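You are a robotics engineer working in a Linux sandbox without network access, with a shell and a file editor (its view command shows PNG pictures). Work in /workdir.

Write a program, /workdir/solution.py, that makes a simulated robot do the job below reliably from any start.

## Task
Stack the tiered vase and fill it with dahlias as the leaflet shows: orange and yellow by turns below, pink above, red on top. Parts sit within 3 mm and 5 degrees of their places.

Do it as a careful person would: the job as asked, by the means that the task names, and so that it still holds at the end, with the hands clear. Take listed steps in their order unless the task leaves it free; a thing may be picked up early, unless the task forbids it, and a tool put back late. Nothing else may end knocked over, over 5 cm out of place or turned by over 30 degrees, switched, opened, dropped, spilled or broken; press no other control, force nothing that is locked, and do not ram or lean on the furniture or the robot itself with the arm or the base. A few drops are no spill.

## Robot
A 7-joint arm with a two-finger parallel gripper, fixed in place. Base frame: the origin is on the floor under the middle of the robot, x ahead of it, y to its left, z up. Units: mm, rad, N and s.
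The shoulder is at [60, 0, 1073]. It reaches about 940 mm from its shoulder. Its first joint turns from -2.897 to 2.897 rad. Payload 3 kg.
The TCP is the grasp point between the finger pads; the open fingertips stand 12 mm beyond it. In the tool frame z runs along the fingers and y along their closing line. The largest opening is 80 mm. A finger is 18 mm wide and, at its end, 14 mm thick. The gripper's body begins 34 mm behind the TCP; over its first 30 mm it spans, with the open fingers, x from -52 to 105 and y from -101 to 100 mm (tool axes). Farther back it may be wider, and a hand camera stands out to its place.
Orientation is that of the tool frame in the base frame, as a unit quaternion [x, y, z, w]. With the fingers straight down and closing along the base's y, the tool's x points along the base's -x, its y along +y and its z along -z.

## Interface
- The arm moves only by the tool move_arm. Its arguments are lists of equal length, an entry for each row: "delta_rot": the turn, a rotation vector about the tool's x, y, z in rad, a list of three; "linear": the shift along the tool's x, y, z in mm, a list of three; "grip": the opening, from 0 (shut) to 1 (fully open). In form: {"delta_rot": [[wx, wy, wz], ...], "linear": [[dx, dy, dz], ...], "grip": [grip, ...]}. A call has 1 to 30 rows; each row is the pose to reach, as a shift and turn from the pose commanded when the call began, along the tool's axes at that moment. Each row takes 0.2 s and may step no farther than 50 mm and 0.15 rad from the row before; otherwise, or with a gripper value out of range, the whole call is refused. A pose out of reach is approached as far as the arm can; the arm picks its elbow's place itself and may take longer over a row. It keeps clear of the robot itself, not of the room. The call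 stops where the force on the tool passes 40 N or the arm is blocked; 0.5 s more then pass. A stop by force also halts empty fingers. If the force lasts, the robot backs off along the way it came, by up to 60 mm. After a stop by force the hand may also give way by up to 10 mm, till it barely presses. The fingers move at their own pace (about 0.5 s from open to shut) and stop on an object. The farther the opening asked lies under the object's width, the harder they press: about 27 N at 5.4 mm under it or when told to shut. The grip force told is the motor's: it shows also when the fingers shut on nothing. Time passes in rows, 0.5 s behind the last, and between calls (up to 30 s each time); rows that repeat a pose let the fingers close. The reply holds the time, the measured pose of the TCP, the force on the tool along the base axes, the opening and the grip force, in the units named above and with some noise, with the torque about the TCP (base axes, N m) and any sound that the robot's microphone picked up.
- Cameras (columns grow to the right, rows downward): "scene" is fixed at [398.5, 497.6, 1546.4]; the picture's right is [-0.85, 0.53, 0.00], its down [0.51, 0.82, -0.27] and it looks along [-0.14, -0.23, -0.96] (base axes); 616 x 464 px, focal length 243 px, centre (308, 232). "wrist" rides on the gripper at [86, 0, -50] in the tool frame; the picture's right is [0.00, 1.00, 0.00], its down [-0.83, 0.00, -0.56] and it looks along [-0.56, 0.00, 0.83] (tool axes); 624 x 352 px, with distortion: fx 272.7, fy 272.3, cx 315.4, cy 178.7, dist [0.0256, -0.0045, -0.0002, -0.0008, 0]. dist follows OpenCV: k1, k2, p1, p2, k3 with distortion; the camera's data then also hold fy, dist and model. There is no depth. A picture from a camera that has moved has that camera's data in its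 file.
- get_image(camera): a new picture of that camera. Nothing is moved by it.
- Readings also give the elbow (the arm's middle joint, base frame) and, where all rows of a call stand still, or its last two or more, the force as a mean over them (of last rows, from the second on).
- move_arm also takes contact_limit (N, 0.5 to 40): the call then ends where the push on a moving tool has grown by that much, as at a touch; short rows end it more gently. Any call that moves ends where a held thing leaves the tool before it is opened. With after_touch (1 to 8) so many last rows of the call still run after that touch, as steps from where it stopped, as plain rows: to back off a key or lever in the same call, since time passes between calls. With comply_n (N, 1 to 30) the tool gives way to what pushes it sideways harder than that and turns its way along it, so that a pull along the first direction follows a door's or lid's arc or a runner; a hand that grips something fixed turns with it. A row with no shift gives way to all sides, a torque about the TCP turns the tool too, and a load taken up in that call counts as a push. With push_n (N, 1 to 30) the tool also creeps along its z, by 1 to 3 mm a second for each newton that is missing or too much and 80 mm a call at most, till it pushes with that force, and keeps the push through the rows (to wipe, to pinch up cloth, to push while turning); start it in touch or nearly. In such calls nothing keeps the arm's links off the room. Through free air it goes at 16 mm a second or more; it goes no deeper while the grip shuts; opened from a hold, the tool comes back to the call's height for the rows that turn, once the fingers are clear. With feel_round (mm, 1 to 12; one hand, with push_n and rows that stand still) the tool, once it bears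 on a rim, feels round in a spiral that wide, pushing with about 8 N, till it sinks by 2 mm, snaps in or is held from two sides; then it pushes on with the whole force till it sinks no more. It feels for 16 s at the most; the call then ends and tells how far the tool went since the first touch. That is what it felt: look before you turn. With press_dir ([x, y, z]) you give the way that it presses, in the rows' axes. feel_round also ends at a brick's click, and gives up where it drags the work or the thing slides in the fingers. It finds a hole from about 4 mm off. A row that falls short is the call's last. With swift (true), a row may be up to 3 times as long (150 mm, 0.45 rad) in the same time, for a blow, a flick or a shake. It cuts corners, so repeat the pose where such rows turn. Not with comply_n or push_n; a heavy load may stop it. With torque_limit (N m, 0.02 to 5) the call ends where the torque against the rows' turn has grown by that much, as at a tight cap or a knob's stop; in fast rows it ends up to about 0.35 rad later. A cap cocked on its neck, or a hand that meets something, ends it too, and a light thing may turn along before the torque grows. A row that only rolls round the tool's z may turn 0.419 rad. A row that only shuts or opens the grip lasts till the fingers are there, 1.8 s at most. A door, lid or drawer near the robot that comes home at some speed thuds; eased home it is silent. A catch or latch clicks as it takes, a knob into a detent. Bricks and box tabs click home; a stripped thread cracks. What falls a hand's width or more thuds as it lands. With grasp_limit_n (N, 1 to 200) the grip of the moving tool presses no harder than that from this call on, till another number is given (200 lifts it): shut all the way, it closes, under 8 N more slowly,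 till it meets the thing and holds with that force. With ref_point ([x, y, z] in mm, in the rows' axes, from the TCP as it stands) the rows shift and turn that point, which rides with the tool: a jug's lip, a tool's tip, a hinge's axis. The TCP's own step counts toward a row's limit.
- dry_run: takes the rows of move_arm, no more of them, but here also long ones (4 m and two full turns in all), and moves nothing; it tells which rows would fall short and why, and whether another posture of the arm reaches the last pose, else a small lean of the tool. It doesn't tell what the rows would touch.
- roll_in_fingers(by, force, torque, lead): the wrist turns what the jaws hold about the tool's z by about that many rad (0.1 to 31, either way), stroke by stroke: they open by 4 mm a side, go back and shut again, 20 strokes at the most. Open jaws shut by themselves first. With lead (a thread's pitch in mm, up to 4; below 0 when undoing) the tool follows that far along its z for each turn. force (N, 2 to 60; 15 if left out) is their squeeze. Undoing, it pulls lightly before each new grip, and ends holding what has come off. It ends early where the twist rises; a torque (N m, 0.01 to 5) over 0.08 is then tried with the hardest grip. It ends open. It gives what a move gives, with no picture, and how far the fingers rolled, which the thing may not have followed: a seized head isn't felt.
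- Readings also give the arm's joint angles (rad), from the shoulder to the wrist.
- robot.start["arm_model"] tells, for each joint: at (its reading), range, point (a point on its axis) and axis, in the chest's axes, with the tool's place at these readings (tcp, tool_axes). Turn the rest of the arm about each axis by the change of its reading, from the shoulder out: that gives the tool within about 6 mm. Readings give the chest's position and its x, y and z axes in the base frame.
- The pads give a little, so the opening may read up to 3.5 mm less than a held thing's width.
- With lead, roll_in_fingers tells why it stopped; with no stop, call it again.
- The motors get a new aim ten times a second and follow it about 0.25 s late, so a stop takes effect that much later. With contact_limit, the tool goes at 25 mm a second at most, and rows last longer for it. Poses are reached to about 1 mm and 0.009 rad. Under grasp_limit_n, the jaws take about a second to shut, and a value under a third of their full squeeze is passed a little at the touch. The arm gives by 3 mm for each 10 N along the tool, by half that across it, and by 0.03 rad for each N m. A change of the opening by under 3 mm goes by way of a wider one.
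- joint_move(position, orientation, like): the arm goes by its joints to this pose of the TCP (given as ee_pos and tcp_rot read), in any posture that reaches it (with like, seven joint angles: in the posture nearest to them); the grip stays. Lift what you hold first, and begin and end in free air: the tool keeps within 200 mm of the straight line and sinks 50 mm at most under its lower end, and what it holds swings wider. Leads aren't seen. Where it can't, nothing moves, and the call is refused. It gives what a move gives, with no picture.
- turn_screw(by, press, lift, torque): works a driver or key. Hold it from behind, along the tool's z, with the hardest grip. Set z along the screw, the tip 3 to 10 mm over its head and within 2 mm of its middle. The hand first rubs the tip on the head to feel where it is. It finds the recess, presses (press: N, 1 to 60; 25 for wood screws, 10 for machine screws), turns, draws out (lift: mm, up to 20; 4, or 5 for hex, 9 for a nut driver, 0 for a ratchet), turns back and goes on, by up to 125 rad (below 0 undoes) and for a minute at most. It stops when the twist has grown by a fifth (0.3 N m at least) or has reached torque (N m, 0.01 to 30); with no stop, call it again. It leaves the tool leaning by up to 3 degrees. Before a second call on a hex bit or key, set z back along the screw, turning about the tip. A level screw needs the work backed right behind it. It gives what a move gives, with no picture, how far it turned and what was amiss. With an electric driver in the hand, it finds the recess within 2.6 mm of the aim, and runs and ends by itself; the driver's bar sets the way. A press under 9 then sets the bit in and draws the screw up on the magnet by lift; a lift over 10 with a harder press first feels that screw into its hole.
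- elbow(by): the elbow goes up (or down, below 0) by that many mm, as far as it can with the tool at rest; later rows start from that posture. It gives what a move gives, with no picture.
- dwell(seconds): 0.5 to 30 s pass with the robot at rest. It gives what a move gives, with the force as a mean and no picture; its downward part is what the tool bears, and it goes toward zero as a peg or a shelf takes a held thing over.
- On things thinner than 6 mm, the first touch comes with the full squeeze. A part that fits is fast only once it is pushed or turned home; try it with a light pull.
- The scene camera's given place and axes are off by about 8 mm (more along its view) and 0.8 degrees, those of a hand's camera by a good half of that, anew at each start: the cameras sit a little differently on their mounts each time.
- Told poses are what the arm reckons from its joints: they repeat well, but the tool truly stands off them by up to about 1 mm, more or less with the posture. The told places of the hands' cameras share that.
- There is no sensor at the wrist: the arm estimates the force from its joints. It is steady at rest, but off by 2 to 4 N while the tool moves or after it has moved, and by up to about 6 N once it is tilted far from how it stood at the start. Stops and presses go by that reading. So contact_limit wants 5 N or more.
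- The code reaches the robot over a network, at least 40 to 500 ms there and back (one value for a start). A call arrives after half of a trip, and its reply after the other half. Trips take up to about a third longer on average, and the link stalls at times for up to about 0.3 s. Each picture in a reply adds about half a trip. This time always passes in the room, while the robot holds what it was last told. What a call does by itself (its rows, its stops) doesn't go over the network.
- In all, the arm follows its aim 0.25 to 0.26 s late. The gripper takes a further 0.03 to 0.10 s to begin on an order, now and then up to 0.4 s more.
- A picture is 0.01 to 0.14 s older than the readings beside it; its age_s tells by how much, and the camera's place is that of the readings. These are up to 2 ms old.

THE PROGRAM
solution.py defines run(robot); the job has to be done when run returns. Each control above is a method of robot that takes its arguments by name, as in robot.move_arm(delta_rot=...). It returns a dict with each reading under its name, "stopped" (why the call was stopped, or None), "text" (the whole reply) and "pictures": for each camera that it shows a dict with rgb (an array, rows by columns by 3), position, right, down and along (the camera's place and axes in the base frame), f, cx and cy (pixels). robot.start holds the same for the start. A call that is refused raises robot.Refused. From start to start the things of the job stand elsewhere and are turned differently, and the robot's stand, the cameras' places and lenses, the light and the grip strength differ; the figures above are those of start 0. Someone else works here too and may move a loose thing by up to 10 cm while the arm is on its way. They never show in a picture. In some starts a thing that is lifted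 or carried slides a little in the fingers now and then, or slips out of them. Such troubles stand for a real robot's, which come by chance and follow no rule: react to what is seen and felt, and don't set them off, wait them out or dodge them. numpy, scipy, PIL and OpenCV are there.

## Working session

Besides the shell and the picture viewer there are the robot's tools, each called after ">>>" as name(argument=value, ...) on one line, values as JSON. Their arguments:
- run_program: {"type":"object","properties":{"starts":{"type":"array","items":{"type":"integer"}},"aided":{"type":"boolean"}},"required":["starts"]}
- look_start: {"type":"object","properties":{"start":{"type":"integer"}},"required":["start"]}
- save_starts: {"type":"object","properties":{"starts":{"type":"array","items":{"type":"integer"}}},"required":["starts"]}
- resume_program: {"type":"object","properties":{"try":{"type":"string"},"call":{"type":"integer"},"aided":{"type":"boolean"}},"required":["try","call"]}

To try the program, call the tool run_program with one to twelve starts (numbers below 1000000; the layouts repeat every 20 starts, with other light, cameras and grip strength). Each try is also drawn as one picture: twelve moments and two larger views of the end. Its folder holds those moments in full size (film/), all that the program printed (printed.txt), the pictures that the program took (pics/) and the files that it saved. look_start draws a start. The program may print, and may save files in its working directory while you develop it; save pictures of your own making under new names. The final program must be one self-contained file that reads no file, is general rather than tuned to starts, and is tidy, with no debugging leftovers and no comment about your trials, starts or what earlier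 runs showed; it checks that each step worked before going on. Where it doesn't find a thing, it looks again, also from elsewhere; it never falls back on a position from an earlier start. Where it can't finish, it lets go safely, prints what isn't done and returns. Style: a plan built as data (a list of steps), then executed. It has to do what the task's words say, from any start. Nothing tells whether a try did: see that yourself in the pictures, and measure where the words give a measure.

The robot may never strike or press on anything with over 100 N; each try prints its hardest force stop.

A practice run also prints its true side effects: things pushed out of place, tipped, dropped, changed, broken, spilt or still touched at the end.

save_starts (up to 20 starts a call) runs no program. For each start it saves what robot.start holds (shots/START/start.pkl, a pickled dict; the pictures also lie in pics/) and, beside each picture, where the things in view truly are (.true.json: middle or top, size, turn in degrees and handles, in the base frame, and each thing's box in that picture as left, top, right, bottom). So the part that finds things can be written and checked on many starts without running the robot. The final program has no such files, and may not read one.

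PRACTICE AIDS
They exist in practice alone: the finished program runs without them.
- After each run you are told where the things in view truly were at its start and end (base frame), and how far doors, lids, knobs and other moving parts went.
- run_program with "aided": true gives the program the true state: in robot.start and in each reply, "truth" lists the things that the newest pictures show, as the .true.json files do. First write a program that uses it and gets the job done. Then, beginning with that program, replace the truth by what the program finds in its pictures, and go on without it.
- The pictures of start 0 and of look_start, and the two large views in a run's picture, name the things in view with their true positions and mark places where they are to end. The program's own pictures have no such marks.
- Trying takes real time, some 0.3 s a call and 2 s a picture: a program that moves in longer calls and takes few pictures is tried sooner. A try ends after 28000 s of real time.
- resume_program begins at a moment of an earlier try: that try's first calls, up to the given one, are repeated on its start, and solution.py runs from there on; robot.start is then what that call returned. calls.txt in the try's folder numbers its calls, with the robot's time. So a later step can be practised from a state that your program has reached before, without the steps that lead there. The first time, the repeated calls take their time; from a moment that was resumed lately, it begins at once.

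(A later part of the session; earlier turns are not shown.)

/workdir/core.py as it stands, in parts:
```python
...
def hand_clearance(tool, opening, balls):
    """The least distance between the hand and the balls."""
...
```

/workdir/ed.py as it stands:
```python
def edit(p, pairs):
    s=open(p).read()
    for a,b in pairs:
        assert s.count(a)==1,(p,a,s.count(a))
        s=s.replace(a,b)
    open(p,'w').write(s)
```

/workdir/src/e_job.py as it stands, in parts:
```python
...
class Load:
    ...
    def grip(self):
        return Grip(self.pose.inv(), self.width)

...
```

```bash
cd /workdir && cat src/e_job.py
```

```text
# ----------------------------------------------------------------------------- the plan

Hole = namedtuple('Hole', 'host mouth depth')       # the mouth is a pose in the host tier's frame
Step = namedtuple('Step', 'name action needs kind hole', defaults=((), None, None))


def socket(host):
    return Hole(host, Pose(host.face * Z), host.socket)


def spouts(host):
    return [Hole(host, mouth, host.bore) for mouth in host.mouths]


def dahlia_steps(where, colours, holes, needs):
    return [Step(f'{colour} dahlia into {where} {number}', 'put_in', needs, DAHLIAS[colour], hole)
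            for number, (colour, hole) in enumerate(zip(colours, holes), 1)]


TOP_SPOUT, = spouts(TopTier)
SURVEY = Step('look the table over', 'survey')
SECOND_TIER = Step('stack the spouted tier', 'put_in', (SURVEY,), SpoutedTier, socket(Vase))
THIRD_TIER = Step('stack the top tier', 'put_in', (SURVEY, SECOND_TIER), TopTier, socket(SpoutedTier))
STACKED = SURVEY, SECOND_TIER, THIRD_TIER
FILLING = (*dahlia_steps('lower spout', ['orange', 'yellow'] * 3, spouts(Vase), STACKED),
           *dahlia_steps('upper spout', ['pink'] * 4, spouts(SpoutedTier), STACKED),
           Step('red dahlia on top', 'put_in', STACKED, DAHLIAS['red'], TOP_SPOUT))
PLAN = [
    *STACKED,
    *FILLING,
    Step('check the finished vase', 'inspect', STACKED + FILLING),
]
IN_TURN, ATTEMPTS = 3, 5        # a step that has failed so often waits till the end; is given up

# Views of the vase, as (facing from the table's back, pitch), and their distances: the hand
# passes over a bare vase at the near one, and over a filled vase at the far one.
ROUND_THE_VASE = [(-65, 0), (0, -25), (0, 12), (75, 0)]
NEAR, FAR = 240, 360
# Views of the table, as (right, back, facing, pitch) from the leaflet's foot: both racks, then where things roll.
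LOOKOUTS = [(290, -190, 0, -15), (320, -180, 0, 10), (-290, -190, 0, -15), (-320, -180, 0, 10),
            (-130, -110, -60, -10), (0, -230, 0, 0), (130, -110, 70, -10), (0, -60, 0, -30),
            (170, -120, -30, -15), (300, 0, -20, -10), (420, -120, -60, -10), (-170, -120, 30, -15),
            (-300, 0, 20, -10), (-420, -150, 60, -10)]
# Shifts in the tool frame with which a tip that meets a rim is tried again.
NUDGES = np.array([(0, 0, 0), (0, 0, 0), (1.5, 0, 0), (-1.5, 0, 0), (3, 0, 0), (-3, 0, 0), (0, 1.2, 0), (0, -1.2, 0)])


# ----------------------------------------------------------------------------- the job

Thing = namedtuple('Thing', 'kind pose')
Spot = namedtuple('Spot', 'pose hole detour')       # where a part could be put, and what going there costs
Choice = namedtuple('Choice', 'merit what')
NO_CHOICE = Choice(-np.inf, None)


def best_of(choices):
    return max(choices, key=lambda choice: choice.merit, default=NO_CHOICE)


def balls_of(things):
    rows = [np.c_[thing.pose(thing.kind.balls[:, :3]), thing.kind.balls[:, 3]] for thing in things]
    return np.vstack([NO_BALLS] + rows)


def rescue_grips():
    """All ways to take a fallen dahlia: by the head, as deep as the stem allows, or across the stem."""
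    def clears(grip, balls):
        return min(hand_clearance(grip.tool, grip.width + extra, balls) for extra in (0, 16)) > 0

    grips = []
    for slant, around in product(range(15, 181, 15), range(0, 360, 30)):
        R = swing(turn(deg(around) * Z) @ turn(deg(slant) * Y) @ Z, -Z)
        on_head = [Grip(Pose(-short * R[:, 2], R), 40.0) for short in (0, 8, 12, 16)]
        on_stem = [Grip(Pose(-down * Z, R), 2 * STEM_RADIUS) for down in (45, 88) if around % 180 == 0]
        grips += [grip for grip in on_head if clears(grip, Dahlia.balls[1:])][:1]
        grips += [grip for grip in on_stem if clears(grip, Dahlia.balls)]
    return grips


def stands(pose):
    return pose.axis[2] > 0.9


def shows_tip(grip):
    """Whether the camera sees the tip of a part in this grip, so that it can be steered into a hole."""
    x, y, z = -grip.tool.R[2]
    return -0.6 < x < 0.77 and abs(y) < 0.3 and z > 0 and grip.width > 20


def way_out(pose, tool):
    """The shift that takes the hand clear of a part that rests at `pose`."""
    if stands(pose):
        return max(65.0, HEAD_IN_RACK + 45 - tool.p[2]) * pose.axis
    return 65.0 * unit(Z - tool.axis)


def seat(kind, hole):
    """The pose of a part at the bottom of a hole, in the host's frame."""
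    return hole.mouth @ Pose(-hole.depth * Z - kind.tip)


class Load:
    """The part in the fingers, with its pose in the tool frame."""

    def __init__(self, kind, width, pose, tool):
        self.kind, self.width, self.pose, self.as_picked = kind, width, pose, pose
        self.came_from = tool @ pose
        self.views = []             # the views since it last moved in the fingers

    @property
    def grip(self):
        return Grip(self.pose.inv(), self.width)

    def at(self, tool):
        return Thing(self.kind, tool @ self.pose)

    def measure(self, view):
        if isinstance(self.kind, Dahlia):
            unmoved = self.views and same_hold(self.views[-1], view)
            self.views = self.views[-3:] + [view] if unmoved else [view]
            found = held_dahlia(self.views, self.kind, self.as_picked)
        else:
            found = held_tier(view, self.kind, self.as_picked)
        log('  held', found.quality, found.pose.p, 'tip', found.pose(self.kind.tip), 'turn', np.degrees(rotvec_of(found.pose.R @ self.as_picked.R.T)), len(self.views))  #DEV
        if found.quality < 0.3:
            raise Trouble(f'the {self.kind.name} cannot be made out in the fingers')
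        self.pose = found.pose


class Job:
    """What is known of the table, and the actions of the plan."""

    def __init__(self, robot):
        self.arm = Arm(robot)
        self.done = set()                   # steps of the plan
        self.vase = None                    # the vase's pose
        self.leaflet = None                 # its foot, which also gives the table's right and back
        self.loose = []                     # the parts that wait on the table
        self.slots = []                     # where dahlias stood in the racks' bars
        self.holders = {}                   # tier -> where it stood in its rack
        self.load = None
        self.aim = self.arm.tool            # the tool pose of the grip or insertion at hand
        self.shunned = []                   # such poses at which there was trouble

    # -- what stands where

    def place_of(self, kind, hole):
        return self.vase @ hole.host.stacked @ seat(kind, hole)

    def at_rest(self, kind, hole):
        pose = self.place_of(kind, hole)
        return Thing(kind, pose @ Pose(SAG) if pose.axis[2] < 0.99 else pose)

    def built(self):
        """The vase and the parts on it."""
        placed = [self.at_rest(step.kind, step.hole) for step in self.done if step.hole]
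        return [Thing(Vase, self.vase)] + placed if self.vase else []

    def obstacles(self, but=None):
        """Balls that stand for everything known, but for the part at the pose `but`."""
        things = [thing for thing in self.loose + self.built() if but is None or norm(thing.pose.p - but.p) > 15]
        bars = [[*(a + part * (b - a)), 13] for a, b in product(self.slots, self.slots) if norm(b - a) < 75
                for part in (0, 0.25, 0.5)]
        return np.vstack([balls_of(things), *bars])

    def look(self):
        view = self.arm.look()
        fingers = [[*view.tool((0, side * (self.arm.gap / 2 + y), z)), radius] for side in (-1, 1)
                   for y, z, radius in ((7, 3, 14), (14, -14, 17), (28, -30, 20))]
        view.foreground = np.vstack([fingers, balls_of([self.load.at(view.tool)] if self.load else [])])
        return view

    def to_the_back(self, points):
        """How far points are from the leaning leaflet, or from the other things at the table's back."""
        if self.leaflet is None:
            return np.inf
        right, back, up = self.leaflet.inv()(points).T
        beside_leaflet = (250 < abs(right)) & (abs(right) < 500)
        return np.maximum(0.9 * (0.5 * up - back) + 150 * beside_leaflet, up - 275).min()

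    def room(self, tool, opening, balls):
        """The least distance from the hand to the balls, the table's back and, counted double, the table."""
        corners = hand_corners(tool, opening)
        floor = TABLE if tool.p[2] < TABLE + 25 else RACK_FLOOR
        return min(hand_clearance(tool, opening, balls), self.to_the_back(corners), 2 * (corners[:, 2].min() - floor))

    # -- getting about

    def passes(self, tool, balls):
        """Whether the hand and its load can be swung through this pose."""
        if not self.load:
            return tool.p[2] > HEAD_IN_RACK + 50 and self.room(tool, FULL_OPENING, balls) > 25
        carried = balls_of([self.load.at(tool)])
        return min(self.room(tool, self.load.width, balls), ball_clearance(carried, balls),
                   (carried[:, 2] - carried[:, 3]).min() - LOW_THINGS, self.to_the_back(carried[:, :3]) - 5) > 13

    def travel(self, goal):
        """Goes to the goal over whatever is on the way, and no higher than that.

        A dahlia's head is leaned away from the table's edge and the vase, as that is the way it would fall.
        """
        path, balls = line(self.arm.tool, goal), self.obstacles()
        run = np.r_[0, np.cumsum([norm((b.p - a.p)[:2]) for a, b in zip(path, path[1:])])]
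        upright_dahlia = self.load and isinstance(self.load.kind, Dahlia) and stands(self.load.at(goal).pose)
        leans = np.zeros((len(path), 3))
        if upright_dahlia:
            sides = np.clip([self.leaflet.inv()(pose.p)[0] / 100 for pose in path], -1, 1)
            ways = self.leaflet.R[:, 1] + sides[:, None] * self.leaflet.R[:, 0]
            leans = deg(12) * np.cross(Z, ways) * np.minimum(np.minimum(run, run[-1] - run) / 50, 1)[:, None]

        def raised(pose, lean, height):
            place = np.r_[pose.p[:2], height]
            return within_reach(Pose(place, turn(lean) @ pose.R), place)

        def least_height(pose, lean):
            heights = np.arange(pose.p[2], max(pose.p[2] + 1, TABLE + 340), 8)[::-1]
            return next((h + 8 for h in heights if not self.passes(raised(pose, lean, h), balls)), pose.p[2])

        heights = np.array(list(map(least_height, path, leans)))
        heights = (heights - 0.8 * np.maximum(abs(run[:, None] - run) - 15, 0)).max(-1)
        across = list(map(raised, path, leans, heights))
        log('    travel', np.rint(heights[::max(1, len(heights) // 8)]), goal.p)  #DEV
        self.arm.follow([line(self.arm.tool, across[0]), across, line(across[-1], goal)], 140 if self.load else 200)

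    def look_at(self, target, facing, pitch, distance):
        """Takes a picture from that distance, or from as much farther as leaves the hand room."""
        balls = self.obstacles()
        for distance in range(distance, distance + 200, 20):
            tool = viewpoint(target, facing, pitch, distance)
            if self.passes(tool.shifted(-15 * Z), balls):
                break
        self.travel(tool)
        return self.look()

    def get_clear(self):
        """Makes sure of what is in the fingers, and lifts the hand away from whatever it is near."""
        if self.load:
            self.arm.shut(self.load.kind.squeeze)
            if self.arm.gap < 1.0:
                self.load = None
        for height in (self.arm.tool.p[2] + 50, TABLE + 300):
            place = np.r_[self.arm.tool.p[:2], max(min(height, TABLE + 300), self.arm.tool.p[2])]
            self.arm.go(within_reach(Pose(place, self.arm.tool.R), place), 100)
        if not self.load:
            self.arm.opening = FULL_OPENING

    # -- the survey

    def survey(self, step):
        self.get_clear()
        self.loose = []
        before, first_time = self.vase, not self.holders
        overview, self.vase = self.find_vase()
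        if first_time:
            self.leaflet = find_leaflet(overview, self.vase.p, azimuth(self.vase.p - SHOULDER))
        self.vase = self.turned_like(self.leaflet if first_time else before)
        views = self.views_of_vase(NEAR if first_time else FAR)
        self.measure_vase(views, calibrate=first_time)
        if first_time:
            overview.camera = overview.told @ self.arm.mount
            self.leaflet = find_leaflet(overview, self.vase.p, azimuth(self.leaflet.R[:, 1]))
        self.review(views)
        self.take_stock()

    def find_vase(self):
        """Looks where the vase was, then where the scene camera suggests, then all round."""
        middle = SHOULDER * (1, 1, 0) + TABLE * Z
        hints = search(View(self.arm.picture('scene')), Vase.probes, middle, 800, cell=8, count=1)
        spots = [pose.p for pose in [self.vase, hints[0][1]] if pose and 400 < norm(pose.p - middle) < 750]
        for spot in spots + list(middle + 560 * heading(deg([20, 65, -25, 110, -70]))):
            for _ in range(2):
                view = self.look_at(spot, azimuth(spot - SHOULDER), deg(-10), 430)
                score, pose = search(view, Vase.probes, spot, 350, Vase.yaws, count=1)[0]
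                log('sighting', score, pose.p, np.degrees(azimuth(pose.R[:, 0])))  #DEV
                if score < 1.0:
                    break
                if norm(pose.p - spot) < 70:
                    return view, pose
                spot = pose.p
        raise Trouble('the vase is not to be seen')

    def turned_like(self, other):
        """The vase's pose, turned by whole spouts to be most like another."""
        yaw = azimuth(other.R[:, 0])
        return upright(self.vase.p, yaw + wrap(azimuth(self.vase.R[:, 0]) - yaw, deg(60)))

    def facing(self, degrees):
        """An azimuth from the table's back; each trouble turns it a little, so that no view is merely repeated."""
        return azimuth(self.leaflet.R[:, 1]) + deg(degrees + (0, 15, -15)[len(self.shunned) % 3])

    def views_of_vase(self, distance):
        return [self.look_at(self.vase(20 * Z), self.facing(facing), deg(pitch), distance)
                for facing, pitch in ROUND_THE_VASE]

    def measure_vase(self, views, calibrate):
        """Fits the vase to the views; to calibrate, also the camera's true place on the hand and its white."""
        found = fit(views, Vase.outline, self.vase, standing(20), (16, 12, 10, 8, 6, 4, 3, 2, 2),
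                    self.obstacles(but=self.vase), mount_spread=MOUNT_SPREAD if calibrate else None)
        log('vasefit', found.quality, found.pose.p - self.vase.p)  #DEV
        if found.quality < (0.72 if calibrate else 0.55):
            raise Trouble('the views of the vase do not agree')
        turns = []
        for spouts_on in range(6):
            self.vase = found.pose @ upright(0 * Z, deg(60 * spouts_on))
            square = max(fit(views, Vase.square_hole, self.vase, np.full(6, 1e-3), (2,)).quality,
                         self.presence(views, SpoutedTier, self.vase @ SpoutedTier.stacked))
            flowers = sum(self.presence(views, *thing) for thing in self.built() if isinstance(thing.kind, Dahlia))
< truncated lines 309-349 >
        for right, back, facing, pitch in LOOKOUTS:
            centre = self.leaflet((right, back, 40))
            view = self.look_at(centre, self.facing(facing), deg(pitch), FAR)
            for kind in self.lacking():
                if not isinstance(kind, Dahlia):
                    self.spot_tier(view, kind, centre)
                elif views:
                    fallen += self.spot_dahlias(view, views, kind)
            views.append(view)
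            if not self.lacking():
                break
        for thing in fallen:
            self.measure_fallen(thing)
        log('stock', len(views), np.degrees(azimuth(self.leaflet.R[:, 1])), self.leaflet.p, [(t.kind.name[:3], t.pose.p.round().tolist()) for t in self.loose])  #DEV

    def spot_tier(self, view, tier, centre):
        found = find_tier(view, tier, centre, self.obstacles())
        log('    tier', tier.name, found.quality, found.pose and found.pose.p)  #DEV
        if found.quality > 0.65 and norm((found.pose.p - self.vase.p)[:2]) > 95 and self.to_the_back(found.pose.p) > 0:
            self.loose.append(Thing(tier, found.pose))
            self.holders.setdefault(tier, found.pose.p)

    def spot_dahlias(self, view, others, dahlia):
        """Adds the dahlias of one colour that the views show; returns those that do not stand in a rack."""
        known = [thing.pose.p for thing in self.loose + self.built() if thing.kind is dahlia]
        fallen = []
        for head in find_heads(view, others, dahlia, known, self.obstacles()):
            if self.to_the_back(head) < 0 or norm(head - SHOULDER) > 950:
                continue
            if abs(head[2] - HEAD_IN_RACK) < 8:
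                self.loose.append(Thing(dahlia, Pose(np.r_[head[:2], HEAD_IN_RACK])))
                slot = np.r_[head[:2], LOW_THINGS - 16]
                self.slots = [other for other in self.slots if norm(other - slot) > 15] + [slot]
            else:
                self.loose.append(Thing(dahlia, Pose(head)))
                fallen.append(self.loose[-1])
        return fallen

    def measure_fallen(self, thing):
        """Looks at a dahlia from three sides to find how it lies."""
        views = [self.look_at(thing.pose.p, self.facing(facing), deg(pitch), 260)
                 for facing, pitch in ((-60, -5), (0, -28), (60, -5))]
        balls = self.obstacles(but=thing.pose)
        head = fit(views, thing.kind.outline, thing.pose, standing(8, 8, 1e-3), (10, 6, 4, 3), balls)
        self.loose.remove(thing)
        if head.quality > 0.5:
            self.loose.append(Thing(thing.kind, find_stem(views, head.pose.p, balls)))
        log('fallen', thing.kind.name, head.quality, head.pose.p, self.loose[-1].pose.axis if self.loose else '')  #DEV

    # -- choosing a grip

    def best_roll(self, kind, pose, grip, balls, hole=None):
        """The roll of a part about its own axis that leaves the hand most room, in mm less all drawbacks."""
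        choices = []
        for rolled in (pose @ upright(0 * Z, roll) for roll in kind.rolls):
            tool = rolled @ grip.tool
            if tool.axis[2] > -0.55:
                continue
            hover = tool.shifted(way_out(rolled, tool))
            stretch = max(strain(tool), strain(hover))
            if stretch > 20:
                continue
            room = min(self.room(t, grip.width + 16, balls) for t in (tool, hover, hover.shifted(50 * Z)))
            if room < 2:
                continue
            merit = min(room, 12 + 0.15 * room, 18) - stretch - abs(wrist_roll(tool))
            merit -= 5 * sum(norm(t.p - tool.p) < 30 and norm(rotvec_of(t.R @ tool.R.T)) < 0.4 for t in self.shunned)
            if hole:
                mouth = self.vase @ hole.host.stacked @ hole.mouth
                others = balls[norm(balls[:, :3] - mouth.p, axis=-1) > 12]
                merit -= 20 * hidden(mouth(circle(8, 6)), hover(CAMERA_ON_TOOL.p), others).mean()
            choices.append(Choice(merit, rolled))
        return best_of(choices)

    def best_spot(self, kind, grip, spots, balls):
        """Where a part in this grip is best put, rolled as suits the hand."""
        choices = []
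        for spot in spots:
            if shows_tip(grip) or not spot.hole:
                merit, pose = self.best_roll(kind, spot.pose, grip, balls, spot.hole)
                choices.append(Choice(merit - spot.detour, spot._replace(pose=pose)))
        return best_of(choices)

    def best_pick(self, things, grips, spots):
        """The part and the grip that are best for both taking it and putting it at one of the spots."""
        takes = []
        for thing in things:
            balls = self.obstacles(but=thing.pose)
            for grip in grips:
                merit, pose = self.best_roll(thing.kind, thing.pose, grip, balls)
                effort = 0.02 * norm(thing.pose.p - spots[0].pose.p) + 0.3 * min(norm(grip.tool.p), 16)
                effort += 20 * stands(thing.pose) * angle_between(grip.tool.axis, -Z)
                takes.append((merit - effort, effort, thing, pose, grip, balls))
        best = NO_CHOICE
        for merit, effort, thing, pose, grip, balls in sorted(takes, key=lambda take: -take[0]):
            if merit <= best.merit:
                break
            merit = min(merit, self.best_spot(thing.kind, grip, spots, balls).merit - effort)
            best = best_of([best, Choice(merit, (thing, pose, grip))])
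        return best

    def regrip_spots(self, dahlia):
        """Where a fallen dahlia can be put to be gripped better: upright in the top tier, or with its
        head cupped in an empty tier holder and its stem pointing the way that suits the next grip."""
        balls, cups = self.obstacles(), []
        for holder in self.holders.values():
            for direction in deg(np.arange(0, 360, 30)):
                pose = Pose(np.r_[holder[:2], HEAD_IN_HOLDER], turn(direction * Z) @ turn(deg(77) * Y))
                if ball_clearance(balls_of([Thing(dahlia, pose)]), balls) > 4:
                    merit = max(self.best_roll(dahlia, pose, grip, balls).merit for grip in dahlia.grips[-2:])
                    cups.append(Choice(merit, pose))
        cups = sorted((cup for cup in cups if cup.merit > 0), key=lambda cup: -cup.merit)[:5]
        return [Spot(self.place_of(dahlia, TOP_SPOUT), TOP_SPOUT, 6)] + [Spot(cup.what, None, 14) for cup in cups]

    # -- handling

    def put_in(self, step):
        """Gets a part into the step's hole; a fallen dahlia goes first, and may need new grips on the way."""
        kind = step.kind
        if self.load and self.load.kind is not kind:
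            self.put_down(self.load.came_from)
        for _ in range(4):
            spots = [Spot(self.place_of(kind, step.hole), step.hole, 0)]
            things = [thing for thing in self.loose if thing.kind is kind]
            astray = [thing for thing in things if isinstance(kind, Dahlia) and thing.pose.p[2] != HEAD_IN_RACK]
            if not (stands(self.load.came_from) if self.load else all(stands(thing.pose) for thing in astray)):
                spots += self.regrip_spots(kind)
            if not self.load:
                choice = self.best_pick(astray, kind.grips + (rescue_grips() if len(spots) > 1 else []), spots)
                if not choice.what:
                    choice = self.best_pick(things, kind.grips, spots[:1])
                log('choice', step.name, choice.merit, len(spots))  #DEV
                if not choice.what:
                    raise Trouble(f'no {kind.name} is to be seen where the hand can get at it')
                self.pick(*choice.what)
            choice = self.best_spot(kind, self.load.grip, spots, self.obstacles())
            log('spot', choice.merit, choice.what and choice.what.detour)  #DEV
            if not choice.what:
                raise Trouble(f'there is no room for the hand with the {kind.name}')
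            pose, hole, _ = choice.what
            if not hole:
                self.put_down(pose)
                self.measure_fallen(self.loose[-1])
                continue
            self.insert(hole, pose)
            if hole is step.hole:
                return
            self.loose.append(self.at_rest(kind, hole))
        raise Trouble(f'the {kind.name} could not be got upright')

    def pick(self, thing, pose, grip):
        """Grips a loose part, whose pose is given rolled as suits the grip, and lifts it."""
        kind, self.aim = thing.kind, pose @ grip.tool
        log('pick', kind.name, pose.p, 'roll', np.degrees(wrist_roll(self.aim)), 'stem', -grip.tool.R[2], 'at', grip.tool.inv().p, 'axis', self.aim.axis, 'bend', wrist_bend(self.aim))  #DEV
        away = way_out(pose, self.aim)
        self.arm.opening = grip.width + 16
        self.travel(self.aim.shifted(away))
        self.arm.raise_elbow()
        spread = standing(6, 0.5, 1e-3) if isinstance(kind, Dahlia) else standing(6, 4, 0.1)
        found = fit([self.look()], kind.outline, pose, spread, (16, 12, 8, 5, 4, 3), self.obstacles(but=pose))
        log('  seen', found.pose.p, found.pose.p - pose.p, found.quality)  #DEV
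        if found.quality < 0.55 or norm(found.pose.p - pose.p) > 9:
            raise Trouble(f'the {kind.name} is no longer where it was')
        tool = found.pose @ grip.tool
        self.arm.go(tool.shifted(away), 60)
        reached = self.arm.feel(tool, 25, 8)
        if reached:
            self.arm.shut(kind.squeeze)
        log('  grip', self.arm.gap, self.arm.tool.inv()(found.pose.p), self.arm.reply['wrist_force'])  #DEV
        if not reached or not max(1.0, grip.width - 5) < self.arm.gap < grip.width + 5:
            self.arm.open(grip.width + 16)
            self.arm.go(tool.shifted(away), 60)
            raise Trouble(f'the fingers did not get round the {kind.name}')
        seen = self.arm.tool.inv() @ found.pose
        self.load = Load(kind, grip.width, Pose(seen.p * (1, 0, 1), seen.R), self.arm.tool)
        self.loose.remove(thing)
        self.arm.go(self.arm.tool.shifted(48 * unit(away)), 50)
        if shows_tip(grip):
            self.look_at_load()
            self.load.came_from = self.load.at(tool).pose

    def look_at_load(self):
        if self.arm.gap < self.load.width / 2:
            raise Trouble(f'the {self.load.kind.name} has slipped out of the fingers')
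        view = self.look()
        self.load.measure(view)
        return view

    def let_go(self):
        pose = self.load.at(self.arm.tool).pose
        self.arm.open(self.load.width + 12)
        self.load = None
        self.arm.go(self.arm.tool.shifted(way_out(pose, self.arm.tool)), 80)

    def put_down(self, pose):
        self.aim = pose @ self.load.pose.inv()
        log('put_down', pose.p, pose.axis, 'axis', self.aim.axis)  #DEV
        self.travel(self.aim.shifted(way_out(pose, self.aim)))
        self.arm.feel(self.aim, 20)
        self.loose.append(self.load.at(self.arm.tool))
        self.let_go()

    def track(self, view, host):
        """Corrects the vase's pose by a close view, and returns a tier's pose as that view shows it."""
        found = fit([view], Vase.outline, self.vase, standing(3, 0.3, 0.03), (5, 3, 2, 2), self.obstacles(but=self.vase))
        log('  vase', found.quality, found.pose.p - self.vase.p, np.degrees(rotvec_of(self.vase.R.T @ found.pose.R))[2])  #DEV
        if found.quality > 0.5:
            self.vase = found.pose
        if host is not Vase:
            pose = self.vase @ host.stacked
            found = fit([view], host.outline, pose, standing(0.7, 0.3, 0.03), (4, 3, 2), self.obstacles(but=pose))
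            log('  tier', found.quality, found.pose.p - pose.p, np.degrees(rotvec_of(pose.R.T @ found.pose.R))[2])  #DEV
        if found.quality < 0.45:
            raise Trouble(f'the {host.name} is not where it was')
        return found.pose

    def insert(self, hole, pose):
        """Steers the load into a hole, at the bottom of which it is to have this pose, and lets go."""
        def tool_at(height, nudge=0 * Z):
            return (pose @ Pose(height * Z) @ self.load.pose.inv()).shifted(self.arm.tool.R @ nudge)

        def tip():
            return pose.inv()(self.load.at(self.arm.tool).pose(kind.tip)) - kind.tip

        kind, depth = self.load.kind, hole.depth
        on_host = (self.vase @ hole.host.stacked).inv() @ pose
        self.aim = tool_at(0)
        self.travel(tool_at(depth + 20))
        for nudge in NUDGES:
            for _ in range(4):
                pose = self.track(self.look_at_load(), hole.host) @ on_host
                log('  miss', tip() - depth * Z)  #DEV
                if norm(tip()[:2]) < 1.5 and tip()[2] < depth + 7:
                    break
                self.arm.go(tool_at(depth + 4), 40)
            else:
                raise Trouble(f'the {kind.name} does not hold still over its hole')
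            self.arm.go(tool_at(depth + 3, nudge), 20)
            if self.arm.feel(tool_at(depth - 5, nudge), 6) and depth > 20:
                self.arm.feel(tool_at(5), 20)
            if tip()[2] < depth - 3:
                self.arm.feel(tool_at(-0.5), 6)
            log('  in', tip(), self.arm.reply['wrist_force'], self.arm.reply['joint angles'])  #DEV
            if tip()[2] < 4.5:
                break
            self.arm.go(tool_at(depth + 5), 40)
        else:
            raise Trouble(f'the {kind.name} does not go into its hole')
        self.let_go()
        if self.presence([self.look()], *self.at_rest(kind, hole)) < 0.5:
            raise Trouble(f'the {kind.name} has not stayed in its hole')

    def withdraw(self):
        """Puts back what may be left in the fingers, and lifts the hand clear."""
        self.get_clear()
        if self.load:
            self.put_down(self.load.came_from)
            self.get_clear()


def run(robot):
    """Does the first step of the plan that is due, till none is; any trouble calls for a new survey."""
    job, failures = Job(robot), Counter()

    def attempt(name, action, *arguments):
        try:
            action(*arguments)
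        except (Trouble, robot.Refused) as trouble:
            log('TROUBLE', name, trouble)  #DEV
            print(f'{name}: {trouble}')
            return False
        return True

    while due := [step for step in PLAN
                  if step not in job.done and job.done.issuperset(step.needs) and failures[step] < ATTEMPTS]:
        step = min(due, key=lambda step: failures[step] >= IN_TURN)
        if attempt(step.name, getattr(job, step.action), step):
            job.done.add(step)
        else:
            failures[step] += 1
            job.shunned.append(job.aim)
            job.done.discard(SURVEY)
    undone = [step.name for step in PLAN if step not in job.done]
    if not any(attempt('take the hand away', job.withdraw) for _ in range(ATTEMPTS)):
        undone.append('take the hand away')
    print('Not done: ' + '; '.join(undone) if undone else 'The vase is stacked and filled.')
```

```bash
cd /workdir && sed -n 305,352p src/e_job.py; cat src/z_dev.py; cat build.py; cat t31.py; cat off.py; cat x_slip.py
```

```text
            self.vase = found.pose @ upright(0 * Z, deg(60 * spouts_on))
            square = max(fit(views, Vase.square_hole, self.vase, np.full(6, 1e-3), (2,)).quality,
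                         self.presence(views, SpoutedTier, self.vase @ SpoutedTier.stacked))
            flowers = sum(self.presence(views, *thing) for thing in self.built() if isinstance(thing.kind, Dahlia))
            turns.append(Choice(square + flowers + 0.1 * np.cos(deg(60 * spouts_on)), self.vase))
        self.vase = best_of(turns).what
        if calibrate:
            self.arm.mount = views[0].told.inv() @ views[0].camera
            glaze = np.median([view.shade(self.vase(circle(38, 24, Vase.face))) for view in views], axis=0)
            self.arm.cast = self.arm.cast + 0.7 * glaze
        log('calib', found.quality, self.vase.p, np.degrees(azimuth(self.vase.R[:, 0])), self.arm.mount.p, np.degrees(rotvec_of(self.arm.mount.R)), np.array([t.merit for t in turns]), self.arm.cast)  #DEV

    def presence(self, views, kind, pose):
        """The share of a part's outline that the views show where it belongs."""
        spread = standing(3, 2, 1e-3) if isinstance(kind, Dahlia) else standing(1, 1, 0.03)
        reaches = np.ceil(np.array([5, 3, 2.5]) * views[0].scale(pose.p))
        found = fit(views, kind.outline, pose, spread, reaches, self.obstacles(but=pose))
        log('    presence', kind.name, found.quality, pose.inv()(found.pose.p))  #DEV
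        return found.quality

    def review(self, views):
        """Goes by the pictures for which parts are in their places."""
        for step in PLAN:
            if step.hole:
                share = self.presence(views, *self.at_rest(step.kind, step.hole))
                if share > 0.6:
                    self.done.add(step)
                elif share < 0.35:
                    self.done.discard(step)

    def inspect(self, step):
        views = self.views_of_vase(FAR)
        self.measure_vase(views, calibrate=False)
        self.review(views)
        if not self.done.issuperset(step.needs):
            raise Trouble('a part is not in its place')

    def lacking(self):
        """How many parts of each kind are still wanted and have not been seen."""
        at_hand = [thing.kind for thing in self.loose] + ([self.load.kind] if self.load else [])
        return Counter(step.kind for step in PLAN if step.hole and step not in self.done) - Counter(at_hand)

    def take_stock(self):
        """Looks over the table till all parts that are wanted are seen."""
        views, fallen = [], []
        for right, back, facing, pitch in LOOKOUTS:
            centre = self.leaflet((right, back, 40))
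            view = self.look_at(centre, self.facing(facing), deg(pitch), FAR)


# ---- development wrapper
import pickle as _pickle, traceback as _tb
_LOG = []
_N = [0]
def log(*a):
    def f(x):
        if isinstance(x, (float, np.floating)): return f'{x:.2f}'
        if isinstance(x, np.ndarray): return str(np.round(x.astype(float), 2).tolist())
        return str(x)
    _LOG.append(f'{_N[0]:3d} ' + ' '.join(map(f, a)))
class _Rec:
    def __init__(s, robot):
        s._r = robot; s.start = robot.start; s.Refused = robot.Refused; s.calls = []
    def __getattr__(s, name):
        def call(**kw):
            r = getattr(s._r, name)(**kw); _N[0] += 1
            s.calls.append((name, kw, r))
            t = r.get('text') or ''
            for line in t.splitlines():
                if 'sound' in line or 'hear' in line: log('SOUND', line)
            return r
        return call
_run = run
def run(robot):
    rec = _Rec(robot)
    try:
        _run(rec)
    except Exception:
        log(_tb.format_exc()); print(_tb.format_exc()[-400:])
    open('log.txt', 'w').write('\n'.join(_LOG) + '\n')
    _pickle.dump((rec.start, rec.calls), open('rec.pkl', 'wb'))
import sys,re
mode=sys.argv[1] if len(sys.argv)>1 else 'dev'
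src=''.join(open(f'src/{n}.py').read() for n in ('a_geo','b_see','c_parts','d_arm','e_job'))
dev=src+(open(sys.argv[2]).read() if mode=='exp' else '')+open('src/z_dev.py').read()
open('core.py','w').write(src+open('src/z_dev.py').read())
final=''.join(l for l in src.splitlines(True) if not l.rstrip().endswith('#DEV'))
open('solution.py','w').write(final if mode=='final' else dev)
compile(open('solution.py').read(),'solution.py','exec')
print(mode,len(final.splitlines()),'lines')
from off import *
import sys
G=rescue_grips(); print(len(G),Counter(round(norm(g.tool.p)) for g in G))
ok=0
for c in cases:
    job,th=make(c,int(sys.argv[1]))
    L=job.leaflet.inv(); s=f"{c['tag']:7s} head {L(th.pose.p).round(0)} stem {(L.R@-th.pose.axis).round(1)}"
    step=FILLING[int(sys.argv[1])]; t0=time.time()
    spots=[Spot(job.place_of(th.kind,step.hole),step.hole,0)]+job.regrip_spots(th.kind)
    ch=job.best_pick([th],th.kind.grips+G,spots)
    if ch.what:
        ok+=1; _,pose,g=ch.what; tool=pose@g.tool; sp=job.best_spot(th.kind,g,spots,job.obstacles(but=th.pose))
        s+=f' merit {ch.merit:.0f} at {norm(g.tool.p):.0f} detour {sp.what.detour} pitch {np.degrees(angle_between(tool.axis,-Z)):.0f} bend {wrist_bend(tool):.2f} room {job.room(tool,g.width+16,job.obstacles(but=th.pose)):.0f}'
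    else: s+=' takes %d'%sum(job.best_roll(th.kind,th.pose,g,job.obstacles(but=th.pose)).merit>-99 for g in G)
    print(s,'spots',len(spots),f'{time.time()-t0:.1f}s')
print(ok,len(cases))
from rl import *
import json,time
class Fake:
    start=dict(ee_pos=[400,100,1060],tcp_rot=[0,1,0,0],finger_gap=80)
def layout(n):
    return json.load(open(glob.glob(f'shots/{n%20}/pics/*scene*.true.json')[0]))['things']
def make(case,stage):
    job=Job(Fake()); job.vase=upright(*case['vase']); job.leaflet=upright(*case['leaflet'])
    job.done=set(STACKED)|set(FILLING[:stage])
    T=layout(case['layout']); P=Pose(case['head'],swing(Z,case['axis'])); kind=DAHLIAS[case['colour']]
    thing=Thing(kind,P)
    fl=sorted([t for t in T if t['name'].endswith('dahlia')],key=lambda t:norm(np.array(t['centre'])-job.vase.p))
    for i,t in enumerate(fl):
        h=np.r_[t['centre'][:2],HEAD_IN_RACK]
        job.slots.append(np.r_[h[:2],LOW_THINGS-16])
        th=Thing(DAHLIAS[t['name'].split()[0]],Pose(h))
        if i>stage and ball_clearance(balls_of([th]),balls_of([thing]))>-3: job.loose.append(th)
    for t in T:
        if t['name'] in('spouted tier','top tier'): job.holders[t['name']]=np.r_[t['centre'][:2],769]
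    job.loose.append(thing)
    return job,thing
cases=pickle.load(open('tmp/cases.pkl','rb'))

# ---- practice harness: lets go of parts in mid-carry
import os as _os
_CFG = dict(p_flower=0.55, p_tier=0.0, seed=1, most=6)
_S = dict(rng=None, left=None, dropped=set(), n=0)
_pick0, _follow0, _put0 = Job.pick, Arm.follow, Job.put_in
def _put(self, step):
    if _S['rng'] is None:
        _S['rng'] = np.random.default_rng(int(abs(self.vase.p[0]) * 10) + _CFG['seed'])
    p = _CFG['p_flower'] if isinstance(step.kind, Dahlia) else _CFG['p_tier']
    _S['want'] = step not in _S['dropped'] and _S['rng'].random() < p and _S['n'] < _CFG['most']
    _S['dropped'].add(step); _S['job'] = self; _S['step'] = step
    _put0(self, step)
def _follow(self, paths, speed):
    job = _S.get('job')
    if _S.get('want') and job.load and speed == 140:
        rows = [row for path in paths for row in rows_along(path, speed)]
        k = int(_S['rng'].integers(0, len(rows)))
        _S['want'] = False; _S['n'] += 1
        if k > 25:
            self.send(rows[:k - 25]); rows = rows[k - 25:]; k = 25
        rows = (rows + [rows[-1]] * 2)[:k + 2]
        steps = [self.tool.inv() @ row for row in rows]
        self.note(self.robot.move_arm(delta_rot=[rotvec_of(s.R).tolist() for s in steps], linear=[s.p.tolist() for s in steps],
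                  grip=[0.0 if i < k else (job.load.width + 10) / 80 for i in range(len(steps))]))
        self.opening = job.load.width + 10
        self.send([self.tool] * 3)
        log('DROP', _S['step'].name, job.leaflet.inv()(rows[k].p))
        raise Trouble('let go for practice')
    _follow0(self, paths, speed)
Job.put_in, Arm.follow = _put, _follow
```

```bash
cd /workdir && cat t32.py; cat mkcases.py; cat st.py; cat dr.py; cat ed.py; nproc
```

```text
from off import *
import sys
def grips():
    G=[]
    own=Dahlia.balls
    for aside in deg([0,20,-20,40,-40,52,-52,70,-70,90,-90]):
        for pitch in deg(np.arange(-170,171,20) if abs(aside)<1.5 else np.arange(0,1)):
            R=turn(aside*X)@fingers_down(0.,pitch)
    # uniform over stem direction in tool frame
    for th in deg(np.arange(0,181,15)):
        for ph in deg(np.arange(0,360,30)) if 0<th<3.1 else [0]:
            d=np.array([np.sin(th)*np.cos(ph),np.sin(th)*np.sin(ph),np.cos(th)])   # stem in tool
            R=swing(d,-Z)
            for name,p,w in (('deep',0*Z,40),('shallow',-16*R[:,2],40),('stem',-45*Z,5),('stem',-88*Z,5)):
                g=Pose(p,R)
                if w==40:
                    ok=min(hand_clearance(g,o,own[1:]) for o in (40,52))>1
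                else:
                    ok=abs(d[1])<0.01 and hand_clearance(g,16,own)>1
                if ok and not (name=='shallow' and G and G[-1][0]=='deep' and G[-1][1].R is R): G.append((name,g,w))
    return G
G=grips(); print(Counter(g[0] for g in G))
for c in cases:
    job,th=make(c,int(sys.argv[1]))
    holes=np.unique(job.racks.reshape(-1,4,4).mean(1)[:,:3],axis=0)
    job.racks=np.array([[*(a+(b-a)*t),13] for a in holes for b in holes if norm(a-b)<75 for t in (0,.25,.5)])+(0,0,3,0)
    L=job.leaflet.inv(); s=f"{c['tag']:7s} head {L(th.pose.p).round(0)} stem {(L.R@-th.pose.axis).round(1)} dv {norm((th.pose.p-job.vase.p)[:2]):.0f} r {norm((th.pose.p-SHOULDER)[:2]):.0f}"
    balls=job.obstacles(but=th.pose); best={}
    for name,g,w in G:
        for roll in ANY_ROLL:
            tool=th.pose@upright(0*Z,roll)@g
            if tool.axis[2]>-0.5: continue
            if strain(tool)>25: continue
            room=job.room(tool,w+12,balls)
            if room<-10: continue
            hv=[tool.shifted(65*a) for a in (Z,unit(Z-tool.axis),-tool.axis)]
            room=min(room,max(job.room(h,w+12,balls) if strain(h)<25 else -99 for h in hv))
            best.setdefault(name,[]).append(room)
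    print(s,'|',{k:(round(max(v)),sum(x>2 for x in v)) for k,v in best.items()})
# fallen dahlia cases (plain data) from runs 013 and 017
from rl import *
import json
def layout(n):
    d=json.load(open(glob.glob(f'shots/{n%20}/pics/*scene*.true.json')[0])); return d['things']
cases=[]
for name in runs('013*'):
    r=Run(name); n0=int(name.split('start')[1]); c=[(a,w) for n,k,w,a in r.events() if k=='calib'][0]
    vase=upright(c[0][0],deg(float(c[1][4])))
    B=balls_of([Thing(k,vase@k.stacked) for k in (Vase,SpoutedTier,TopTier)])
    seen=[]
    lf=next(t for nm,kw,rp in r.calls for t in rp.get('truth') or [] if t['name']=='leaflet')
    back=heading(deg(lf['yaw']+90)); foot=np.r_[lf['centre'][:2],760]-91*back; right=np.cross(back,Z)
    foot=foot+right*((vase.p-foot)@right)
    for n,what,w,arr in r.events():
        if what!='drop': continue
        idx=[i+1 for i,c in enumerate(r.calls) if i>=n and c[1].get('camera')=='wrist'][:2]
        if len(idx)<2 or idx[1]>n+8: continue
        v1,v2=r.view(idx[0]),r.view(idx[1])
        for col,d in DAHLIAS.items():
            for h in find_heads(v2,[v1],d,[],B):
                if abs(h[2]-869)<6 or any(norm(h-s)<12 for s in seen) or h[2]<770: continue
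                seen.append(h); P=find_stem([v1,v2],h,B)
                cases.append(dict(tag=f'{name[9:]}/{idx[1]}',layout=n0%20,vase=(vase.p,azimuth(vase.R[:,0])),leaflet=(foot,azimuth(right)),colour=col,head=h,axis=P.axis))
for name in runs('017*')+runs('018*'):
    r=Run(name); n0=int(name.split('start')[1]); seen=[]
    for n,k,w,a in r.events():
        if k=='calib': vase=(a[0],deg(float(w[4])))
        if k=='stock': leaflet=(a[0],deg(float(w[1])-90))
        if k=='fallen' and len(a)>1 and not any(norm(a[0]-s)<12 for s in seen):
            seen.append(a[0]); cases.append(dict(tag=f'{name[9:]}/{n}',layout=n0%20,vase=vase,leaflet=leaflet,colour=w[0],head=a[0],axis=unit(a[1])))
pickle.dump(cases,open('tmp/cases.pkl','wb')); print(len(cases))
import sys
from rl import *
for name in runs(sys.argv[1]):
    r=Run(name); ev=list(r.events())
    def q(what,i=0): return [float(w[i]) for n,k,w,a in ev if k==what]
    pres=[(n,' '.join(w[:2]),float(w[2]),a[0]) for n,k,w,a in ev if k=='presence']
    last=max(n for n,*_ in pres)
    fin=[p for p in pres if p[0]==last][-13:]
    from collections import Counter
    cnt=Counter(p[0] for p in pres)
    single=[p for p in pres if cnt[p[0]]==1]
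    tiers=[float(w[0]) for n,k,w,a in ev if k=='tier' and w[0][0].isdigit()]
    held=[a[0] for n,k,w,a in ev if k=='held' and int(w[-1])>0]
    print(name,'sight',q('sighting'),'vf',q('vasefit'),'stock',[w[0] for n,k,w,a in ev if k=='stock'],'seen',min(q('seen',-1)),
      'seen_off %.1f'%max(norm(a[1]) for n,k,w,a in ev if k=='seen'),'held',min(q('held')),'vase',min(q('vase')),'tier',min(tiers,default=0),'after',min(p[2] for p in single),'final',sorted(p[2] for p in fin)[:3],'slide %.0f'%max([abs(h[2]) for h in held],default=0),
      'choice',min(float(w[-2]) for n,k,w,a in ev if k=='choice'),'spot',min(q('spot')))
    for l in r.lines:
        if re.search('STOP|TROUBLE|SOUND|elbow|Trace|fallen|put_down',l): print('     ',l[:170])
import sys
from rl import *
# recovery digest
r=Run(sys.argv[1]); lo=int(sys.argv[2]) if len(sys.argv)>2 else 0; hi=int(sys.argv[3]) if len(sys.argv)>3 else 99999
on=False
for l in r.lines:
    w=l.split()
    if not w or not w[0].isdigit(): print(l[:150]); continue
    n=int(w[0])
    if not lo<=n<=hi: continue
    if w[1] in('DROP','TROUBLE'): on=True
    if on and w[1] in('DROP','TROUBLE','sighting','vasefit','fallen','stem','choice','pick','spot','put_down','STOP','seen','grip','in','elbow','SOUND'): print(l.replace('the force on the tool changed by as much as was asked; the commanded pose now lies on the row\'s line, as far along as the tool got','')[:190])
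    if on and w[1]=='stock':
        print(l[:22])
        for t in r.truth(n) or []:
            if 'dahlia' in t['name'] and 'rack' not in t['name'] and not any(abs(t['centre'][2]-z)<2.5 for z in(829,835,881,948)): print('      TRUE',t['name'],np.round(t['centre']),'tilt',t.get('tilt'))
    if on and w[1]=='presence' and sum(x.startswith(l[:4]) and 'presence' in x for x in r.lines)==1:
        print(l[:60])
        if w[2]+' '+w[3] and cur_final: on=False
    if w[1]=='spot': cur_final=w[3]=='0'
def edit(p, pairs):
    s=open(p).read()
    for a,b in pairs:
        assert s.count(a)==1,(p,a,s.count(a))
        s=s.replace(a,b)
    open(p,'w').write(s)
2
```

```bash
cd /workdir && python - <<'E'
from ed import edit
edit('src/e_job.py',[("""        return min(hand_clearance(grip.tool, grip.width + extra, balls) for extra in (0, 16)) > 0
""","""        return min(hand_clearance(grip.tool, grip.width + extra, balls) for extra in (4, 16)) > 0
""")])
E
python build.py dev && python t31.py 4
```

```text
dev 1411 lines
109 Counter({0: 69, 88: 15, 45: 9, 12: 6, 16: 6, 8: 4})
0/75    head [-171.  -21.   20.] stem [ 1.   0.1 -0.2] merit -8 at 12 detour 14 pitch 8 bend 0.47 room 10 spots 7 1.1s
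0/95    head [-146. -187.   21.] stem [-0.2  1.  -0.1] merit -3 at 12 detour 14 pitch 9 bend 0.13 room 12 spots 7 1.1s
0/115   head [ 131. -107.   24.] stem [-0.3  0.9 -0.2] merit -12 at 16 detour 14 pitch 22 bend 1.38 room 3 spots 7 1.0s
0/157   head [162. -86.  23.] stem [-0.9  0.3 -0.2] merit 6 at 0 detour 6 pitch 38 bend 1.20 room 14 spots 7 1.1s
0/177   head [120. -42.  18.] stem [-1.  -0.2 -0.2] takes 0 spots 7 1.5s
0/197   head [163. -31.  19.] stem [0.4 0.1 0.9] takes 7 spots 7 1.1s
0/217   head [-77. -24.  18.] stem [ 0.9  0.4 -0.2] takes 0 spots 7 1.6s
0/237   head [-102. -135.   21.] stem [-0.7  0.6  0.5] takes 4 spots 7 1.3s
1/75    head [262. -76.  18.] stem [0.6 0.8 0. ] merit -8 at 0 detour 14 pitch 1 bend 0.94 room 9 spots 7 1.0s
1/96    head [-219.  -56.   23.] stem [ 0.9  0.4 -0. ] merit -4 at 0 detour 14 pitch 15 bend 0.11 room 10 spots 7 1.2s
1/156   head [ 98. -87.  22.] stem [0.1 1.  0.1] takes 0 spots 7 1.4s
1/176   head [229.  63.  20.] stem [ 0.5 -0.9 -0.1] takes 0 spots 7 1.1s
1/217   head [ -92. -279.   19.] stem [-1.   0.1 -0.2] merit -2 at 12 detour 14 pitch 5 bend 0.31 room 6 spots 7 1.2s
1/237   head [-110. -249.   19.] stem [ 0.9 -0.3  0. ] merit -6 at 16 detour 14 pitch 2 bend 0.30 room 5 spots 7 1.0s
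16/116  head [ -74. -250.   21.] stem [0.8 0.4 0.4] takes 0 spots 7 1.4s
16/136  head [-236. -121.   28.] stem [-0.  -0.5  0.9] takes 17 spots 6 1.5s
16/157  head [ 258. -203.   27.] stem [ 0.3 -0.4  0.8] takes 20 spots 6 1.5s
16/177  head [ 102. -140.   19.] stem [-0.4  0.9  0. ] takes 0 spots 7 1.4s
16/217  head [ -45. -258.   21.] stem [0.6 0.7 0.4] takes 0 spots 7 1.4s
16/217  head [ -84. -272.   21.] stem [ 0.8 -0.6 -0.1] merit -6 at 16 detour 14 pitch 10 bend 0.09 room 11 spots 7 1.1s
16/237  head [-110.  -47.   19.] stem [ 0.9 -0.3  0.1] takes 0 spots 7 1.7s
2/75    head [ -15. -234.   18.] stem [ 0.1 -1.   0. ] merit -9 at 45 detour 14 pitch 18 bend 0.76 room 7 spots 4 1.0s
2/157   head [114. -26.  15.] stem [0.9 0.3 0.1] takes 0 spots 4 1.3s
2/177   head [111. -68.  25.] stem [-0.9  0.3 -0.2] takes 0 spots 4 1.5s
2/197   head [ 116. -264.   17.] stem [ 0.4 -0.9 -0.2] merit -3 at 0 detour 14 pitch 6 bend 0.53 room 5 spots 4 1.2s
2/237   head [-115. -149.   23.] stem [-0.1  0.5  0.9] takes 0 spots 3 1.2s
2/237   head [-358.  126.   24.] stem [-0.1  1.  -0.1] merit -14 at 0 detour 14 pitch 28 bend 0.48 room 7 spots 4 0.7s
7/211   head [-100.  -24.   18.] stem [ 1.  -0.1  0.1] takes 0 spots 5 1.5s
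8/93    head [-147. -289.   18.] stem [0.1 0.9 0.5] merit -26 at 88 detour 14 pitch 46 bend 0.06 room 5 spots 6 1.0s
8/306   head [380. -23.  19.] stem [0.1 1.  0. ] takes 0 spots 7 1.0s
8/450   head [150. -79.  19.] stem [ 1.  -0.1 -0.1] merit -20 at 0 detour 14 pitch 25 bend 0.69 room 5 spots 7 1.0s
14 31
```

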